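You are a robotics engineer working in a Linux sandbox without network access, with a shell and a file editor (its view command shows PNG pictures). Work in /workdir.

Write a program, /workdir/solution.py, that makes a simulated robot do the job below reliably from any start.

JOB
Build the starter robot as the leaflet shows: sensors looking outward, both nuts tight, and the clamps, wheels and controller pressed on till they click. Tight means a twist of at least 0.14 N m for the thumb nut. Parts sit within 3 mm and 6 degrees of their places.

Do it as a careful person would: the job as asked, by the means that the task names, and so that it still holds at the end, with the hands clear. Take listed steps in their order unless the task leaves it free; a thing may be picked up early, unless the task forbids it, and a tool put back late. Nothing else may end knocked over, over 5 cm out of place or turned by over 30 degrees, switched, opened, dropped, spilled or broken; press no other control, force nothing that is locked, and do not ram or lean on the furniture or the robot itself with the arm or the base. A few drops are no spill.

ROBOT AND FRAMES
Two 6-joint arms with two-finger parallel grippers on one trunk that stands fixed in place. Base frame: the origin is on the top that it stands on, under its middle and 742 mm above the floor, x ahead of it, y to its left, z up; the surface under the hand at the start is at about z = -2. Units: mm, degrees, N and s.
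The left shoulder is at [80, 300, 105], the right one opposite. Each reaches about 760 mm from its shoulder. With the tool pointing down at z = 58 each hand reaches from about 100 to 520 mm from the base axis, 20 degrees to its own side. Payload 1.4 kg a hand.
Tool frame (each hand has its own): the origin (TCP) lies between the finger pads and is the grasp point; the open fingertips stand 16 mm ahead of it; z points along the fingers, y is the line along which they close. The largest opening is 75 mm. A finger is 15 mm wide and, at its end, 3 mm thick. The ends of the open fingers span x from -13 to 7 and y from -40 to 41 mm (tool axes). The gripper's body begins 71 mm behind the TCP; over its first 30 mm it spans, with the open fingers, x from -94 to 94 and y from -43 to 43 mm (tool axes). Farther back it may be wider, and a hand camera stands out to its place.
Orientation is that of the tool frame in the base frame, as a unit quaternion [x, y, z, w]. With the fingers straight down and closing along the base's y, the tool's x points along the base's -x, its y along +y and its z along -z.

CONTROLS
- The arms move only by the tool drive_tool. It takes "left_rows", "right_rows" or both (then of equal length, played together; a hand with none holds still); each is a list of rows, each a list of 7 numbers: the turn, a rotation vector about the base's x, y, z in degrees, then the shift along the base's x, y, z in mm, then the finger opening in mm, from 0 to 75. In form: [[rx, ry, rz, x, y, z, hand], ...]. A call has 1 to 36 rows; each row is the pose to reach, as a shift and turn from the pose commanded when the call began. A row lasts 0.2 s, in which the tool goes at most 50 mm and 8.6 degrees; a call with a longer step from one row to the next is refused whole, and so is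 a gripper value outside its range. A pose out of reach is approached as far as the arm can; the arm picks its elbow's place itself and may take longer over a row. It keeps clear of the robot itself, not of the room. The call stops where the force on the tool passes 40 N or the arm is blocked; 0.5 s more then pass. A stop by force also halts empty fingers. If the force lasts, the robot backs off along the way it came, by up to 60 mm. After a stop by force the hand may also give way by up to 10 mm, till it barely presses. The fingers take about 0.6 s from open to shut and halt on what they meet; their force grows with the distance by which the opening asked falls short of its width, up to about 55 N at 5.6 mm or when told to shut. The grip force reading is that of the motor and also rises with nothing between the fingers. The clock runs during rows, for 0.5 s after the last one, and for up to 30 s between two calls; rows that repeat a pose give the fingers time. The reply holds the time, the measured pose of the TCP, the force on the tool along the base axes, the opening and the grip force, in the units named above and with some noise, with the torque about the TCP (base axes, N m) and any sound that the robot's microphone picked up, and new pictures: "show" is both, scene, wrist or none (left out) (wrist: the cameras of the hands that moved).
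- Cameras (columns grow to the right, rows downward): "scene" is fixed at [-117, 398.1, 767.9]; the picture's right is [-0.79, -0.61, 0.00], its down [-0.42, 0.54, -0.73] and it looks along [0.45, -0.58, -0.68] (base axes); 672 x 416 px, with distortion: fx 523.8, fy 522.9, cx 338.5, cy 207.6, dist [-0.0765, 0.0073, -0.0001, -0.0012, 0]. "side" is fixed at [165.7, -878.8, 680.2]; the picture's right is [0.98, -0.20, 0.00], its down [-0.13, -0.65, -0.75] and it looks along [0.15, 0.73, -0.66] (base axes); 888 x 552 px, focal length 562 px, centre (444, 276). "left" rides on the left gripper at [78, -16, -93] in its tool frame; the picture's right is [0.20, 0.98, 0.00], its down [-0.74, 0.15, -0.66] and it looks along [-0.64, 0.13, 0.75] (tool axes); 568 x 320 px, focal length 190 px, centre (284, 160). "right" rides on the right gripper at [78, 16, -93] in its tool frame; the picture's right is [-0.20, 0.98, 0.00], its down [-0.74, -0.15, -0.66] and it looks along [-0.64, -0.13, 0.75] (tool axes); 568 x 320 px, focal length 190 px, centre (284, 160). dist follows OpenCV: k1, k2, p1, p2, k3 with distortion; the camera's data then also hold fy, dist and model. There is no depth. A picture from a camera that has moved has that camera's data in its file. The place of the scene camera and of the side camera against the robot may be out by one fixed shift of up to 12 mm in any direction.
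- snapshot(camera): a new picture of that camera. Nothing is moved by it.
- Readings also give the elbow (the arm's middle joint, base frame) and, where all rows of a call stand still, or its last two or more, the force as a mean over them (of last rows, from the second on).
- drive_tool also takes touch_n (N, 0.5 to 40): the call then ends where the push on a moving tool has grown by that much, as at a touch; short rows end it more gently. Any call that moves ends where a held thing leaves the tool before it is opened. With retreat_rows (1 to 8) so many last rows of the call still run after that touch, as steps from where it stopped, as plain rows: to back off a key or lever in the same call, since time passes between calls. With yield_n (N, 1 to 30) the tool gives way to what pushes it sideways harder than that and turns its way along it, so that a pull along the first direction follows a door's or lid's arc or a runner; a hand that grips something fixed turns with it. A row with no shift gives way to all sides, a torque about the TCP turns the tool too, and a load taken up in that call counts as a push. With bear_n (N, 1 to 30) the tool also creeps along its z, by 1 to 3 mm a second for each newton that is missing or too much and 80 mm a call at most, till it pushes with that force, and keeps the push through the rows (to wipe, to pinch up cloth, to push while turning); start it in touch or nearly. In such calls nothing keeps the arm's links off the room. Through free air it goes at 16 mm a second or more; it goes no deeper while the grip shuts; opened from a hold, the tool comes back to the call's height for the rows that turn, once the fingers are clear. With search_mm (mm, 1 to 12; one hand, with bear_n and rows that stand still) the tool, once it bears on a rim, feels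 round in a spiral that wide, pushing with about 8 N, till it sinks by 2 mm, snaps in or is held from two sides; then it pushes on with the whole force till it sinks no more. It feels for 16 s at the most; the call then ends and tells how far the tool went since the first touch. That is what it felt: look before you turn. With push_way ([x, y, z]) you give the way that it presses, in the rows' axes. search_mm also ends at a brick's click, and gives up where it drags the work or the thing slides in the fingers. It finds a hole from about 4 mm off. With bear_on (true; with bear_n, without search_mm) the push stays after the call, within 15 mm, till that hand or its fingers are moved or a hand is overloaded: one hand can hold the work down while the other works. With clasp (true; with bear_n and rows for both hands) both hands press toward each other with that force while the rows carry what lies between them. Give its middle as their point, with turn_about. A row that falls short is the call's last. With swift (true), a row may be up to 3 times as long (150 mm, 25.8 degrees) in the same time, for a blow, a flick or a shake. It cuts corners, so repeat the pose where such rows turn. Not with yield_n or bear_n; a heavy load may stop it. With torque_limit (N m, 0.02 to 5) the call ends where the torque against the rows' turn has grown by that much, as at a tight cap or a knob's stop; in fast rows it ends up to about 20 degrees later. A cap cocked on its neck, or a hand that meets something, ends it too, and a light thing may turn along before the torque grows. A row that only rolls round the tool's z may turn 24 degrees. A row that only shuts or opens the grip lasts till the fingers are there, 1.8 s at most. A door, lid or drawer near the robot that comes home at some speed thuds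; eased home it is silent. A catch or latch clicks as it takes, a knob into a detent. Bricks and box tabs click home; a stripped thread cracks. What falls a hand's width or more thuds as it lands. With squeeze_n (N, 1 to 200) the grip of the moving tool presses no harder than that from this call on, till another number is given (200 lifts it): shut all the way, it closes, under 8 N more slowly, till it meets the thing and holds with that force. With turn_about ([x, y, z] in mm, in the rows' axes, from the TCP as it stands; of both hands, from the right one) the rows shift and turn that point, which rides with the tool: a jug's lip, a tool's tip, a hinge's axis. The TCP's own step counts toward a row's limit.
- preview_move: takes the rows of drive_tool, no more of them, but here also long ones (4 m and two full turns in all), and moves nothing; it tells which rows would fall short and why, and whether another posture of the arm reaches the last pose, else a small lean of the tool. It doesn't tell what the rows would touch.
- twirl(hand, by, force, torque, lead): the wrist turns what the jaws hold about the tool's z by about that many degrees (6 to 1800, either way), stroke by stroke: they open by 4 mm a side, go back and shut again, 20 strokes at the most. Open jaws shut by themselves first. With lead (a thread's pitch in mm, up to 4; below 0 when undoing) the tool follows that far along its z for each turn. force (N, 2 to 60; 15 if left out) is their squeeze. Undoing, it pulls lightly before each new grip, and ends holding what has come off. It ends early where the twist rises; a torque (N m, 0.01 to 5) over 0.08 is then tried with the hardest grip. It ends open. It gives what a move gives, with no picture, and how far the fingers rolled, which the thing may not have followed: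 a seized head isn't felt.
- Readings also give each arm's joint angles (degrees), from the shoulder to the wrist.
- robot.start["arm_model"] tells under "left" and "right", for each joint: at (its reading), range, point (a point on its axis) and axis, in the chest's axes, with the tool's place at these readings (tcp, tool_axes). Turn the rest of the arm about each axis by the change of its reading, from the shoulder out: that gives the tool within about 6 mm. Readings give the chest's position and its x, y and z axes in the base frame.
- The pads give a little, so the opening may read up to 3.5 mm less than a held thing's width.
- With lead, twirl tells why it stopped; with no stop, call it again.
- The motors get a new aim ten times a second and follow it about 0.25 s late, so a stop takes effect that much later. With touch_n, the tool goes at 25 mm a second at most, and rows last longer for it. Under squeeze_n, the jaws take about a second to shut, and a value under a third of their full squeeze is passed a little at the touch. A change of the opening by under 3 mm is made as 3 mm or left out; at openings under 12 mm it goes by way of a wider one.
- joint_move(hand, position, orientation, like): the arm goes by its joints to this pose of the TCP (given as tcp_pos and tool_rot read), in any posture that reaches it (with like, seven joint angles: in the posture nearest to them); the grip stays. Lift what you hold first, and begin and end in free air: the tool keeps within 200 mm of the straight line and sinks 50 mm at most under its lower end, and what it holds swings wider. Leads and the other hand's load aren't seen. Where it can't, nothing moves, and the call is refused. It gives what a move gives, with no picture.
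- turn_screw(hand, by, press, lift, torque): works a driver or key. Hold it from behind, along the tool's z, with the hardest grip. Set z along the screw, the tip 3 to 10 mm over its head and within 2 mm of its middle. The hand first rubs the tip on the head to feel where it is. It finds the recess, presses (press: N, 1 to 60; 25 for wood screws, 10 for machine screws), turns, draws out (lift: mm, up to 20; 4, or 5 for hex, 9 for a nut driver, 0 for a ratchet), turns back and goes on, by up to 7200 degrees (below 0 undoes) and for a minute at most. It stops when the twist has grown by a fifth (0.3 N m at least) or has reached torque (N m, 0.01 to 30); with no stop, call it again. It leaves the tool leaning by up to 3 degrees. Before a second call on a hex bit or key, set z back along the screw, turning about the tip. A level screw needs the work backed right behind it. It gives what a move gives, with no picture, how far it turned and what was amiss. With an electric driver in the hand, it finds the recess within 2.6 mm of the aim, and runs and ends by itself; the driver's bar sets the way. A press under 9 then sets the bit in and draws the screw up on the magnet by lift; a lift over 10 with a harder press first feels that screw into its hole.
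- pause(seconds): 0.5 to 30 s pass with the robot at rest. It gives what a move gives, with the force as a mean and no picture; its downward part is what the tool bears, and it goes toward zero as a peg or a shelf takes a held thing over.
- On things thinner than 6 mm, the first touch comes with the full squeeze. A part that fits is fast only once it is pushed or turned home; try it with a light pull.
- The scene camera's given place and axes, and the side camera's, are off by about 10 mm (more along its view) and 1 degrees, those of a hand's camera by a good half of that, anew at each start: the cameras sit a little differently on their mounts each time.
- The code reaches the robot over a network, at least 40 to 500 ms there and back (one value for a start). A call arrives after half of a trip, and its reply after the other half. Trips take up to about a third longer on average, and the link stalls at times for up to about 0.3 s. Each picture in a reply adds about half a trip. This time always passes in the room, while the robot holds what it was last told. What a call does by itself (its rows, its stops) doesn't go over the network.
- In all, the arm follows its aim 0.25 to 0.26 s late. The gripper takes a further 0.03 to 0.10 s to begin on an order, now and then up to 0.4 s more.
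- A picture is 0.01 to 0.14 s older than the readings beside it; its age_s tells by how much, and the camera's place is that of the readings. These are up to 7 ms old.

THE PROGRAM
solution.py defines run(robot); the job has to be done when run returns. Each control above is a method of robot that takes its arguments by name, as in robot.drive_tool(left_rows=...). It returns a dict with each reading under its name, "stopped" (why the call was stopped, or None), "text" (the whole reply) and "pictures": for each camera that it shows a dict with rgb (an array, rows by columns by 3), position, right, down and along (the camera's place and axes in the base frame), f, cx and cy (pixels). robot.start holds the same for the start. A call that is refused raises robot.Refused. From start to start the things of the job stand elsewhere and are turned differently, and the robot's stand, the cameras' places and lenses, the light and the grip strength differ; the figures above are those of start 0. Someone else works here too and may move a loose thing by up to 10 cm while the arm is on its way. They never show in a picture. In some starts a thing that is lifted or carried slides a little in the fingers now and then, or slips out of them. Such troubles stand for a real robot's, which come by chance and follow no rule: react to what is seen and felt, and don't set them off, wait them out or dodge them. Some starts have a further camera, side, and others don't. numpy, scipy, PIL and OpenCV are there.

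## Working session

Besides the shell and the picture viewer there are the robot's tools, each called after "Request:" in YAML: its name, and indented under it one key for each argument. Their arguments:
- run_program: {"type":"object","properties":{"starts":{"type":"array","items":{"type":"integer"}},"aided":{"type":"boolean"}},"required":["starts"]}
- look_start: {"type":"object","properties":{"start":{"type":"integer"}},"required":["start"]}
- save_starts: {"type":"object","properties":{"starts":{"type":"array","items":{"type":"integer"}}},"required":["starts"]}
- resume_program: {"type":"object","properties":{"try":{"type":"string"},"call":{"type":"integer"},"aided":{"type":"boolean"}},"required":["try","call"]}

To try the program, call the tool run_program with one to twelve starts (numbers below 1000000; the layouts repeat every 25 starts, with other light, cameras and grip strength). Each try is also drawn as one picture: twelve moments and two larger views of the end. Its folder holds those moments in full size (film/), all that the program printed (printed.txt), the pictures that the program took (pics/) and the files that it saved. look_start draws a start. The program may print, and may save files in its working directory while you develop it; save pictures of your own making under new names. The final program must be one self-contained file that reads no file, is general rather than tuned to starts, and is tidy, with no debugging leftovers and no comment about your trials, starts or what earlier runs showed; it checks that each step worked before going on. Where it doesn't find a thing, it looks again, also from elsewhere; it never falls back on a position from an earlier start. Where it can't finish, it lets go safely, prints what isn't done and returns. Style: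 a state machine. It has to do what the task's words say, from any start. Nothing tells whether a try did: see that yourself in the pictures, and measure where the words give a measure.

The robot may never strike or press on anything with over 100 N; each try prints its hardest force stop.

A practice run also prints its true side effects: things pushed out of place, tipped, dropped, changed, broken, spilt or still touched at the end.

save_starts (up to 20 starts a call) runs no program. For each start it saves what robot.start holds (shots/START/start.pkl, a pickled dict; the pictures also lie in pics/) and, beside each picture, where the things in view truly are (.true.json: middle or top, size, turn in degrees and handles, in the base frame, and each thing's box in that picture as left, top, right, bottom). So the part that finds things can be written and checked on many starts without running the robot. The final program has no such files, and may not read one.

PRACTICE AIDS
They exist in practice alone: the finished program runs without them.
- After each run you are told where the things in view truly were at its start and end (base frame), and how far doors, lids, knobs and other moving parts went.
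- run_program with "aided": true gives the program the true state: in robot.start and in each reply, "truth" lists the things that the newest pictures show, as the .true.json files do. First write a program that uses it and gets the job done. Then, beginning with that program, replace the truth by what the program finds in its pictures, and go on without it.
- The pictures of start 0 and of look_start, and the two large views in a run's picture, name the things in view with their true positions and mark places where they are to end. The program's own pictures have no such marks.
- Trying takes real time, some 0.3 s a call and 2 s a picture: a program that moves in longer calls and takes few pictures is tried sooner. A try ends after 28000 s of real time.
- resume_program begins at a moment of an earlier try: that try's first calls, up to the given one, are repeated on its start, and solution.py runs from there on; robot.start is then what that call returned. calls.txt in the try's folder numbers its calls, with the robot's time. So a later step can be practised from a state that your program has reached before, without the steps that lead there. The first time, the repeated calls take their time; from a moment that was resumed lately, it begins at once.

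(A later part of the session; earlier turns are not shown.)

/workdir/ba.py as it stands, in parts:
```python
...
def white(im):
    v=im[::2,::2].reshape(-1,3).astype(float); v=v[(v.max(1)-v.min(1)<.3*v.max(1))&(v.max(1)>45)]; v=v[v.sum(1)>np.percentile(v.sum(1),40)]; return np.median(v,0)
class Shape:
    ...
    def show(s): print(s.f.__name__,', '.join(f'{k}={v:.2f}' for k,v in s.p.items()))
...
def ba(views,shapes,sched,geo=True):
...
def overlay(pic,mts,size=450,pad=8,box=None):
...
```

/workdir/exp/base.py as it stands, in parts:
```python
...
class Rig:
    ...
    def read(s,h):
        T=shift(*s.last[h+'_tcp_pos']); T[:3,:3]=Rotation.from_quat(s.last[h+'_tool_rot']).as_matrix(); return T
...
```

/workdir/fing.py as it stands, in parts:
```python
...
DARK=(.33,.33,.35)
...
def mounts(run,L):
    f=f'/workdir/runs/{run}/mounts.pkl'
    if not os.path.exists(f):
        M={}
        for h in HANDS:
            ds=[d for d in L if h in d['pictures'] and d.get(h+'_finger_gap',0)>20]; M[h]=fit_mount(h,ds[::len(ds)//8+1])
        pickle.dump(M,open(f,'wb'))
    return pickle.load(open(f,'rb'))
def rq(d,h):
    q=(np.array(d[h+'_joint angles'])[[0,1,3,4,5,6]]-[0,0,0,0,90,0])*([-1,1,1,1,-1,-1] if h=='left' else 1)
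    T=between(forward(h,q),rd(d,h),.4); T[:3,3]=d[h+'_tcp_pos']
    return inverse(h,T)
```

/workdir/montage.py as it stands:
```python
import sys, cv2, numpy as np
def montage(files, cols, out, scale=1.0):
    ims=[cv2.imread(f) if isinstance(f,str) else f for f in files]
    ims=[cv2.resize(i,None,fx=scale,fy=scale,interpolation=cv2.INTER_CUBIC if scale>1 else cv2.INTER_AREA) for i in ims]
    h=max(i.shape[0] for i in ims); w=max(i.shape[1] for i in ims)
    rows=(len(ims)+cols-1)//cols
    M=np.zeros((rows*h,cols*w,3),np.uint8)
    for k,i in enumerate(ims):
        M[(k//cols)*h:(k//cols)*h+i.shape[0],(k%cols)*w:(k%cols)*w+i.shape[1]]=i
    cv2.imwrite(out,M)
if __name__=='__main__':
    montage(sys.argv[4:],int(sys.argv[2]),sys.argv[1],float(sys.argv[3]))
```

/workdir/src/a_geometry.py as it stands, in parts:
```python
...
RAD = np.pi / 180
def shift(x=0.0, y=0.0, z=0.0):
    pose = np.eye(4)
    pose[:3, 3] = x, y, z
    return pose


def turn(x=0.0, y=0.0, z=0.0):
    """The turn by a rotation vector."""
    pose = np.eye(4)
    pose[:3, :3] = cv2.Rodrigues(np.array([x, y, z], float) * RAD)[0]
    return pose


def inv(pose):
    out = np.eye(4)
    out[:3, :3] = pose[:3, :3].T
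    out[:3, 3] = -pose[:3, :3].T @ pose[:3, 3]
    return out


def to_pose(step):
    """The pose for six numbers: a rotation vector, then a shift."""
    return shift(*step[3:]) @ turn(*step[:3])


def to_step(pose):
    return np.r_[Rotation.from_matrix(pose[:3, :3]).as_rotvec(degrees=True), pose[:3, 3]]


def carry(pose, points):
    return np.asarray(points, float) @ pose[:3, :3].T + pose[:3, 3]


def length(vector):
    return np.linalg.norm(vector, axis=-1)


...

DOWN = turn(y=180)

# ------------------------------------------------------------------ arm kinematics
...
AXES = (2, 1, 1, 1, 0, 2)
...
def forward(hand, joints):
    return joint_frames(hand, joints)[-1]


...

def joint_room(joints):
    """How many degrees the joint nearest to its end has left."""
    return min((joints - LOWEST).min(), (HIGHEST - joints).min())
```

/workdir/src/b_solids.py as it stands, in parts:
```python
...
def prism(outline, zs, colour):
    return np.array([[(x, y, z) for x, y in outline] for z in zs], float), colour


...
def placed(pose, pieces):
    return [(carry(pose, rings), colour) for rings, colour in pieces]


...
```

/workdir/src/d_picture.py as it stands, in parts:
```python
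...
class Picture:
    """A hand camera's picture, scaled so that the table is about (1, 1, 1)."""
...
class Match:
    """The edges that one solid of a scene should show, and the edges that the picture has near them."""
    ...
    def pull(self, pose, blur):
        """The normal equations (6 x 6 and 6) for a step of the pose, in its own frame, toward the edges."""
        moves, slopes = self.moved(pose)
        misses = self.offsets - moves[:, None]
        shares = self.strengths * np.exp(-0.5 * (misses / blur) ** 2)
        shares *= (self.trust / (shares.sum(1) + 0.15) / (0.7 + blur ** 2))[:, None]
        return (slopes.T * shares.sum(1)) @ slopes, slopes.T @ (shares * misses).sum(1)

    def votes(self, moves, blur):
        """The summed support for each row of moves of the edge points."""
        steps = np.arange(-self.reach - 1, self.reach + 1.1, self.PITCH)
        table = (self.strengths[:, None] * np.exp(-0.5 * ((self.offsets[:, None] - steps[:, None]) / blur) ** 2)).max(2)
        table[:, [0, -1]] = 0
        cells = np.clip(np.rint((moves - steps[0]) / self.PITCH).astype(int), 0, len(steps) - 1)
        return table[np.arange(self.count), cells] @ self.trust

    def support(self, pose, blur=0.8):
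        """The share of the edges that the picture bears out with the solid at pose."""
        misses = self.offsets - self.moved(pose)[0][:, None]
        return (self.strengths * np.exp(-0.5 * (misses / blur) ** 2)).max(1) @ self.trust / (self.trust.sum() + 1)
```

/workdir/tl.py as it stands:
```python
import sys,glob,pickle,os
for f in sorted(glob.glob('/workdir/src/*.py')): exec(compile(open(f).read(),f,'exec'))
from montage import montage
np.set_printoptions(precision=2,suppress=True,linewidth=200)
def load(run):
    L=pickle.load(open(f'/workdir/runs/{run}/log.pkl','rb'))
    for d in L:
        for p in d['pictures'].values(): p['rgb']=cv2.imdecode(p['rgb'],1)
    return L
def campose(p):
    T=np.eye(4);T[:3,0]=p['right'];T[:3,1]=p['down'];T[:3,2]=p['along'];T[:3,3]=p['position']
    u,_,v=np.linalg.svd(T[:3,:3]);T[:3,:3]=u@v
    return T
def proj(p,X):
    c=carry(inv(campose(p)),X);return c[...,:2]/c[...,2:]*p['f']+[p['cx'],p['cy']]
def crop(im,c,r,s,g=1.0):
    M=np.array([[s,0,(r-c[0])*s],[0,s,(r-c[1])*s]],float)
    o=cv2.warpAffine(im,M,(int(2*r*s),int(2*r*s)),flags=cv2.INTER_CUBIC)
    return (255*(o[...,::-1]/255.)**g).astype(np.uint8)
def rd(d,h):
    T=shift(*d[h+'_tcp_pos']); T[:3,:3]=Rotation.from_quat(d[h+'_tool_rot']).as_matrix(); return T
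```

View /tmp/m.png

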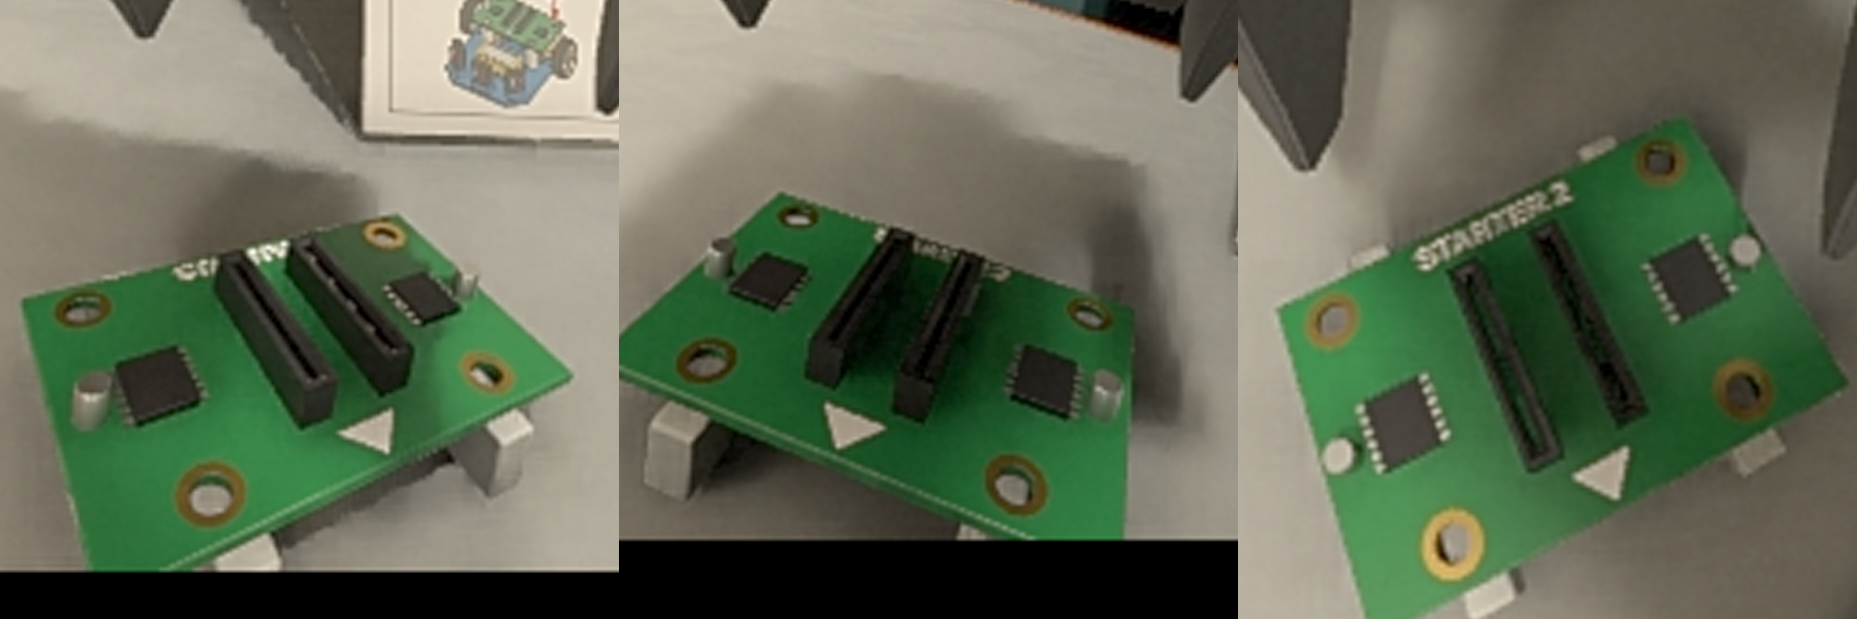

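```bash
cd /workdir && python3 - <<'E'
s=open('src/a_geometry.py').read()
s=s.replace('''DOWN = turn(y=180)
''','''def restep(pose):
    """The matrix that turns a small step of a frame into the step of what rides on it at pose."""
    back, (x, y, z) = pose[:3, :3].T, pose[:3, 3]
    matrix = np.zeros((6, 6))
    matrix[:3, :3] = matrix[3:, 3:] = back
    matrix[3:, :3] = back @ [[0, z, -y], [-z, 0, x], [y, -x, 0]] * RAD
    return matrix


SAME = np.eye(4)
DOWN = turn(y=180)
''')
s=s.replace('''def joint_room(joints):''','''def gravity_torques(frames):
    """Roughly what the arm's weight puts on each joint, in N m."""
    masses = ((1, 1.3, (frames[1][:3, 3] + frames[2][:3, 3]) / 2), (2, 1.0, (frames[2][:3, 3] + frames[3][:3, 3]) / 2),
              (3, 0.8, frames[4][:3, 3]), (5, 0.8, carry(frames[5], (10, 0, 70))))
    torques = np.zeros(6)
    for index, (frame, axis) in enumerate(zip(frames, AXES)):
        moment = sum(mass * (place - frame[:3, 3]) for link, mass, place in masses if link >= index)
        torques[index] = 0.00981 * (moment[0] * frame[1, axis] - moment[1] * frame[0, axis])
    return torques


def joint_room(joints):''')
open('src/a_geometry.py','w').write(s)
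E
cat > shp.py <<'E'
from fing import *
BLUE=(.25,.5,1.0);STEEL=(.9,.9,.92);BLACK=(.24,.23,.24);BRASS=(1.0,.74,.26);ORANGE=(1.25,.62,.22);GREEN=(.2,.72,.36);CREAM=(1.25,1.23,1.15);YELLOW=(1.3,1.05,.2);WHITE=(1.3,1.3,1.3);NAVY=(.27,.3,.62);RED=(1.1,.2,.24)
ALONG=turn(y=90)
def cone(r0,r1,zs,colour,sides=24):
    a=np.arange(sides)*2*np.pi/sides
    return np.array([np.c_[r*np.cos(a),r*np.sin(a),np.full(sides,z)] for r,z in zip((r0,r1),zs)]),colour
def ball(x,y,z,r,colour):
    a=np.array([-70,-25,25,70])*RAD
    return placed(shift(x,y,z),[cone(*(r*1.04*np.cos(a[i:i+2])),r*1.04*np.sin(a[i:i+2]),colour,8) for i in range(3)])
def bar(w,c,zs,colour): return prism([(w,w-c),(w-c,w),(c-w,w),(-w,w-c),(-w,c-w),(c-w,-w),(w-c,-w),(w,c-w)],zs,colour)
def motor(a=-18,b=-16,c=4,d=18,e=33,r=1.5,w=8,w2=7.8,w3=7.5):
    return placed(shift(z=8)@ALONG,[box((-w3,w3),(-w3,w3),(a,b),BLACK),box((-w2,w2),(-w2,w2),(b,c),STEEL),box((-w,w),(-w,w),(c,d),BRASS),rod(0,0,r,(d,e),(1.9,1.9,1.9),8)])
def clamp(w=11.5,i=8.5,a=-9.5,b=-6.5,c=9.5,h=14):
    return [box((a,b),(-w,w),(0,h),ORANGE)]+[box((b,c),(s*i,s*w),(0,h),ORANGE) for s in (-1,1)]
def sensor(tx=7,ty=2.5,tz=7,w=9,f=-3.5,b=3.5,g=4.5,h=28,gw=8.5,lx=4.3,ly=-6,lz=18,lr=3.3):
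    return [box((-tx,tx),(-ty,ty),(0,tz),BLACK),box((-w,w),(f,b),(tz,h),BLACK),box((-gw,gw),(b,g),(tz+w-gw,h-w+gw),GREEN)]+ball(lx,ly,lz,lr,RED)+ball(-lx,ly,lz,lr,WHITE)
def wheel(R=20,c=1.5,t=5.5,r=16,u=6,b=2.5,z=24,k=1.5):
    return placed(shift(z=z)@ALONG,[cone(R,R,(k-t,t-k),BLACK),cone(R,R-c,(t-k,t),BLACK),cone(R,R-c,(k-t,-t),BLACK),cone(r,r,(-u,u),CREAM),cone(b,b,(-u-.02,-u),DARK,12)])
def spacer(r=6,h=24,b=2.8): return [rod(0,0,r,(0,h),CREAM),rod(0,0,b,(h,h+.02),(.6,.6,.55),12)]
def nut(r=11,h=15,z=5,c=7,b=2.6): return [rod(0,0,c,(0,z),(.6,.45,.15)),rod(0,0,r,(z,h),BRASS,20),rod(0,0,b,(h,h+.02),(.3,.22,.1),12)]
def battery(l=22,w=11,h=15,a=17,b=8): return [box((-l,l),(-w,w),(0,h),YELLOW),box((-a,a),(-b,b),(h,h+.02),WHITE)]
def controller(w=10,l=19,z=6,t=1.6,sw=7,sa=-14,sb=4,sh=9,uw=4,ua=13,ub=19.5,uh=3,px=7.6,pl=15):
    return [box((-w,w),(-l,l),(z,z+t),NAVY),box((-sw,sw),(sa,sb),(z+t,z+t+sh),STEEL),box((-uw,uw),(ua,ub),(z+t,z+t+uh),WHITE)]+[box((s*px-.6,s*px+.6),(-pl,pl),(0,z),(.75,.62,.4)) for s in (-1,1)]
def deck(l=42,w=28,z=13.6,t=1.6,px=33,py=21,qx=26,qy=-21,rr=4.8,hr=2.8,hx=7.6,hw=2.5,hl=17.5,hy=0,hh=8,cx=27,cy=0,cw=5.5,ch=1.3,kx=38,ky=0,kr=2.5,kh=6,tw=4.5,ta=-19,tb=-26):
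    P=[box((-l,l),(-w,w),(z-t,z),GREEN),prism([(-tw,ta),(0,tb),(tw,ta)],(z,z+.02),WHITE)]
    for s in (-1,1):
        P+=[box((s*hx-hw,s*hx+hw),(hy-hl,hy+hl),(z,z+hh),BLACK),box((s*cx-cw,s*cx+cw),(cy-cw,cy+cw),(z,z+ch),DARK),rod(s*kx,ky,kr,(z,z+kh),STEEL,10)]
        for x,y in ((px,py),(qx,qy)): P+=[rod(s*x,y,rr,(z,z+.02),(.7,.55,.2),12),rod(s*x,y,hr,(z,z+.04),(.7,.7,.7),12)]
    return P
E
cat > t_geo.py <<'E'
from shp import *
from scipy.optimize import least_squares
NAMES={'square motor':motor,'motor clamp':clamp,'wall sensor':sensor,'drive wheel':wheel,'spacer':spacer,'thumb nut':nut,'yellow battery':battery,'deck board':deck,'controller':controller}
OFF={('8','left'):[.9,-.4,.45,.24,-.44,-5.6],('12','left'):[.1,1,-1.5,2,-1.1,2.1]}
def fit(pic,S,T,up,rs=3,ds=5):
    m=Match(pic,[(S,T)],0,up,24)
    if m.count<10: return 0,T
    g=np.mgrid[-22:23:1.5,-22:23:1.5].reshape(2,-1).T
    b=g[m.votes(g@m.across.T,1.5).argmax()]
    T=T0=shift(*(b*T[2,3]/pic.f))@T; P=np.diag([1/rs**2]*3+[1/ds**2]*3)
    for reach,blurs in ((6,(2,2,1.5,1.5)),(3,(1,1,.8,.6))):
        m=Match(pic,[(S,T)],0,up,reach)
        for bl in blurs:
            H,g=m.pull(T,bl); T=T@to_pose(np.linalg.solve(H+P,g+P@to_step(inv(T)@T0)))
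    return m.support(T),T
Ls={r:load(r) for r in ('008_start8','012_start8','008_start12','009_start0')}
out=[]
for name in sys.argv[1:]:
    S=Shape(NAMES[name],{'square motor':('a','w'),'motor clamp':('w','a'),'wall sensor':('w','h'),'drive wheel':('R','z'),'spacer':('r',),'thumb nut':('r',),'yellow battery':('l',),'deck board':('l','z'),'controller':()}[name],2); views=[]
    for run,L in Ls.items():
        M=mounts(run,L); I=[]
        for d in L:
            if d['tag']==name:
                for h,p in d['pictures'].items():
                    C=forward(h,rq(d,h)+OFF.get((run.split('start')[1],h),0))@M[h]
                    t=dict(centre=[388,-165,0],yaw=0) if name=='controller' else min([t for t in L[0]['truth'] if t['name']==name],key=lambda t:length(np.array(t['centre'])-d[h+'_tcp_pos']))
                    I.append((Picture(p,white(p['rgb'])),C,t))
        if not I: continue
        z=L[0]['truth'][0]['foot_top_z'][0] if 'truth' in L[0] else -2
        W=lambda t,y: shift(*t['centre'][:2],z)@turn(z=t['yaw']+y)@shift(*-S.solid.middle[:2])
        y=max(range(0,360,10 if name=='controller' else 90),key=lambda y:sum(fit(pic,S.solid,inv(C)@W(t,y),C[2,:3])[0] for pic,C,t in I[::2]))
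        F=[fit(pic,S.solid,inv(C)@W(t,y),C[2,:3]) for pic,C,t in I]
        print(run,y,np.array([f[0] for f in F]))
        for (s,T),(pic,C,t) in zip(F,I):
            if s>.15: views.append(dict(T=T,up=C[2,:3],items=[(pic,[(S,np.eye(4))])],prior=(T,np.array([1/3**2]*3+[1/6**2]*3))))
    ba(views,[S],[(6,2),(6,1.5),(5,1.2),(4,1),(4,1),(3,.7),(3,.7),(3,.6),(3,.6),(3,.5),(3,.5)]); S.show()
    print(np.array([v['sup'][0] for v in views]))
    out+=[overlay(v['items'][0][0],[(v['ms'][0][0],v['T'])],320,3)[::-1,::-1] for v in (views[2],views[7])]
montage(out,6,'/tmp/m.png')
E
time python3 t_geo.py 'square motor' 'motor clamp' 'wall sensor' 'drive wheel' spacer 'thumb nut' 'yellow battery' 'deck board' controller
```

```text
008_start8 0 [0.6  0.55 0.53 0.5  0.52 0.61 0.62 0.4  0.37 0.59]
008_start12 180 [0.46 0.46 0.3  0.44 0.5  0.61 0.25 0.57 0.52 0.78]
motor a=-18.00, b=-15.92, c=3.79, d=18.68, e=33.75, r=0.78, w=8.00, w2=7.43, w3=7.20
[0.67 0.57 0.57 0.65 0.59 0.68 0.65 0.45 0.36 0.65 0.43 0.53 0.3  0.5  0.5  0.65 0.25 0.59 0.55 0.79]
008_start8 180 [0.55 0.64 0.77 0.67 0.64 0.81 0.76 0.69 0.51 0.62]
008_start12 180 [0.43 0.45 0.54 0.49 0.41 0.72 0.74 0.3  0.34 0.71]
clamp w=11.50, i=8.37, a=-9.50, b=-6.66, c=9.21, h=13.58
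[0.58 0.64 0.78 0.68 0.64 0.78 0.77 0.66 0.52 0.62 0.44 0.48 0.54 0.47 0.4  0.7  0.75 0.32 0.37 0.72]
008_start8 0 [0.44 0.63 0.75 0.44 0.51 0.39 0.65 0.16 0.53 0.67]
012_start8 0 [0.6  0.68 0.4  0.48 0.33 0.75]
008_start12 0 [0.15 0.53 0.55 0.39 0.43 0.56 0.43 0.4  0.43 0.43]
sensor tx=7.08, ty=2.47, tz=7.95, w=9.00, f=-3.91, b=3.88, g=3.93, h=28.00, gw=8.80, lx=4.53, ly=-5.92, lz=18.63, lr=3.29
[0.39 0.71 0.8  0.43 0.53 0.76 0.64 0.79 0.76 0.72 0.66 0.73 0.54 0.63 0.72 0.76 0.33 0.62 0.55 0.72 0.75 0.53 0.61 0.42 0.37 0.42]
008_start8 180 [0.68 0.72 0.52 0.18 0.22 0.51 0.73 0.21 0.14 0.7 ]
012_start8 180 [0.68 0.58 0.52 0.49 0.78 0.75]
008_start12 180 [0.39 0.78 0.67 0.32 0.11 0.35 0.68 0.19 0.27 0.33]
wheel R=20.00, c=0.07, t=5.35, r=16.03, u=5.78, b=2.91, z=24.00, k=0.11
[0.71 0.68 0.68 0.36 0.34 0.66 0.73 0.43 0.71 0.71 0.74 0.69 0.72 0.75 0.74 0.44 0.78 0.72 0.45 0.64 0.75 0.34 0.42 0.4 ]
008_start8 90 [0.73 0.56 0.65 0.73 0.73 0.66 0.69 0.71 0.69 0.62]
008_start12 90 [0.22 0.58 0.44 0.27 0.61 0.3  0.63 0.69 0.67 0.52]
spacer r=6.00, h=23.84, b=2.53
[0.74 0.56 0.66 0.7  0.71 0.68 0.71 0.73 0.7  0.62 0.26 0.64 0.47 0.28 0.7  0.33 0.6  0.74 0.73 0.56]
008_start8 0 [0.28 0.55 0.63 0.7  0.49 0.52 0.54 0.49 0.13 0.65]
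012_start8 270 [0.33 0.42 0.38 0.66]
008_start12 0 [0.16 0.59 0.59 0.55 0.63 0.53 0.66 0.7  0.68 0.67]
nut r=11.00, h=14.96, z=5.80, c=5.72, b=2.48
[0.33 0.57 0.68 0.71 0.51 0.54 0.62 0.53 0.73 0.45 0.43 0.46 0.69 0.18 0.58 0.61 0.57 0.64 0.54 0.66 0.72 0.69 0.66]
008_start8 0 [0.9  0.88 0.87 0.92 0.91 0.85 0.87 0.41 0.25 0.66]
008_start12 180 [0.79 0.8  0.83 0.71 0.62 0.79 0.46 0.58 0.54 0.5 ]
battery l=22.00, w=11.07, h=14.26, a=17.06, b=8.06
[0.9  0.89 0.89 0.8  0.91 0.86 0.85 0.47 0.25 0.67 0.8  0.79 0.84 0.73 0.63 0.8  0.48 0.58 0.53 0.52]
008_start8 0 [0.61 0.57 0.59 0.62 0.58 0.53 0.48 0.3  0.26 0.2 ]
012_start8 0 [0.55 0.63 0.55 0.57 0.45 0.56]
008_start12 0 [0.49 0.44 0.49 0.5  0.4  0.47 0.42 0.33 0.26 0.31]
deck l=42.00, w=27.98, z=13.60, t=2.07, px=33.11, py=21.10, qx=26.12, qy=-21.05, rr=4.87, hr=2.80, hx=7.62, hw=2.85, hl=17.48, hy=0.04, hh=7.44, cx=26.85, cy=-0.84, cw=6.08, ch=1.08, kx=37.28, ky=-1.98, kr=2.49, kh=5.60, tw=5.57, ta=-20.27, tb=-26.86
[0.73 0.66 0.65 0.73 0.68 0.58 0.56 0.35 0.28 0.24 0.6  0.65 0.6  0.6  0.52 0.61 0.57 0.49 0.53 0.59 0.49 0.5  0.47 0.4  0.3  0.34]
009_start0 190 [0.42 0.51 0.53 0.63 0.57 0.57 0.45 0.49]
controller w=10.13, l=18.62, z=9.93, t=0.54, sw=6.83, sa=-12.83, sb=4.48, sh=9.07, uw=4.10, ua=13.00, ub=18.65, uh=3.24, px=5.82, pl=14.19
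[0.48 0.54 0.6  0.7  0.7  0.58 0.51 0.47]
real	0m21.674s
user	0m24.474s
sys	0m0.393s
```

View /tmp/m.png

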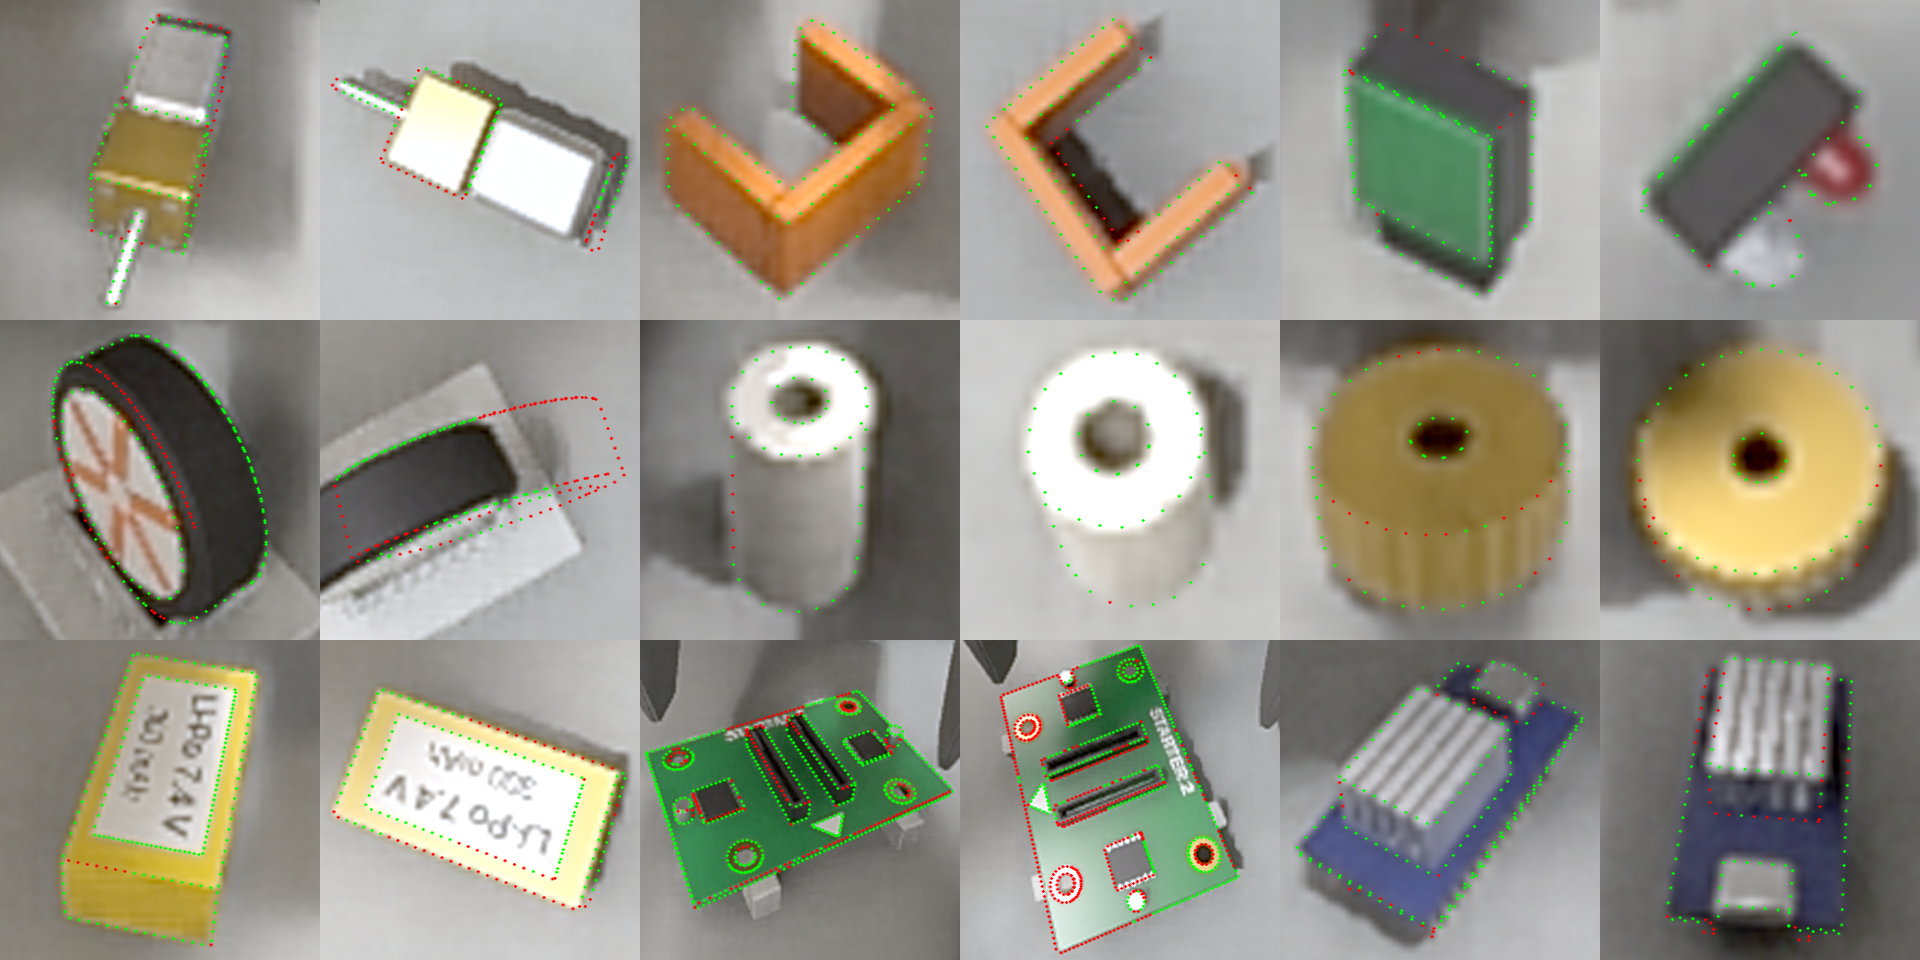

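```bash
cd /workdir
ls runs/012_start8 runs/012_start8/pics | head -30; head -c 600 runs/012_start8/calls.txt; python3 - <<'E'
from tl import *
L=load('012_start8')
for d in L[:8]: print({k:v for k,v in d.items() if k in('tag','taken')},list(d['pictures']))
print(L[4]['text'])
d=[d for d in L if d['tag']=='robot chassis'][0]; print(d['text'][-600:])
f=sorted(glob.glob('runs/012_start8/pics/*left.png'))[1]; print(f,np.abs(cv2.imread(f)[...,::-1].astype(int)-L[4]['pictures']['left']['rgb']).max())
montage([d['pictures']['left']['rgb'][::-1,::-1,::-1] for d in L if d['tag']=='grip'],3,'/tmp/m.png')
E
```

```text
runs/012_start8:
calls.txt
film
film.png
log.pkl
mounts.pkl
pics
printed.txt
solution.py

runs/012_start8/pics:
000_left.json
000_left.png
000_right.json
000_right.png
000_scene.json
000_scene.png
000_side.json
000_side.png
004_left.json
004_left.png
007_left.json
007_left.png
009_left.json
009_left.png
012_left.json
012_left.png
014_left.json
014_left.png
017_left.json
1 1.3 s joint_move
2 2.9 s joint_move
3 4.5 s drive_tool
4 4.8 s snapshot
5 8.8 s drive_tool
6 9.1 s snapshot
7 13.1 s drive_tool
8 13.3 s snapshot
9 17.3 s drive_tool
10 17.6 s snapshot
11 20.2 s drive_tool
12 20.5 s snapshot
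13 22.7 s drive_tool
14 23.0 s snapshot
15 24.8 s joint_move
16 26.0 s joint_move
17 27.5 s joint_move
18 28.7 s drive_tool
19 30.1 s drive_tool
20 31.5 s joint_move
21 32.7 s drive_tool
22 34.1 s drive_tool
23 35.5 s joint_move
24 36.9 s drive_tool
25 38.5 s drive_tool
26 39.9 s joint_move
27 41.3 s drive_tool
28 42.9 s drive_tool
29 44.3 s joint_move
30 45.7 s drive_to{'tag': 'start'} ['scene', 'right', 'left', 'side']
{'tag': 'jm'} []
{'tag': 'jm'} []
{'tag': ''} []
{'taken': '', 'tag': 'grip'} ['left']
{'tag': ''} []
{'taken': '', 'tag': 'grip'} ['left']
{'tag': ''} []
taken
0.04]
left_finger_gap: 75.0
left_gripper_force: 0.0
left_joint angles: [15.3, -2.3, 0.0, 121.3, 56.8, 52.3, -83.3]
left_elbow: [69.0, 298.0, 369.1]
right_tcp_pos: [301.2, -330.0, 99.4]
right_tool_rot: [-0.002, 1.0, -0.001, 0.002]
right_force: [-0.3, 0.7, 0.1]
right_torque: [-0.01, 0.0, -0.01]
right_finger_gap: 20.1
right_gripper_force: 0.1
right_joint angles: [-5.9, 3.3, 0.0, 107.0, 69.5, 90.0, -6.1]
right_elbow: [94.9, -303.9, 369.1]
left joints allow a turn about the tool's z of: [30.0, -220.0]
chest position: [0.0, -0.1, 104.8]
chest axes: [[1.0, 0.0, 0.0], [0.0, 1.0, 0.0], [0.0, 0.0, 1.0]]
runs/012_start8/pics/004_left.png 0
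```

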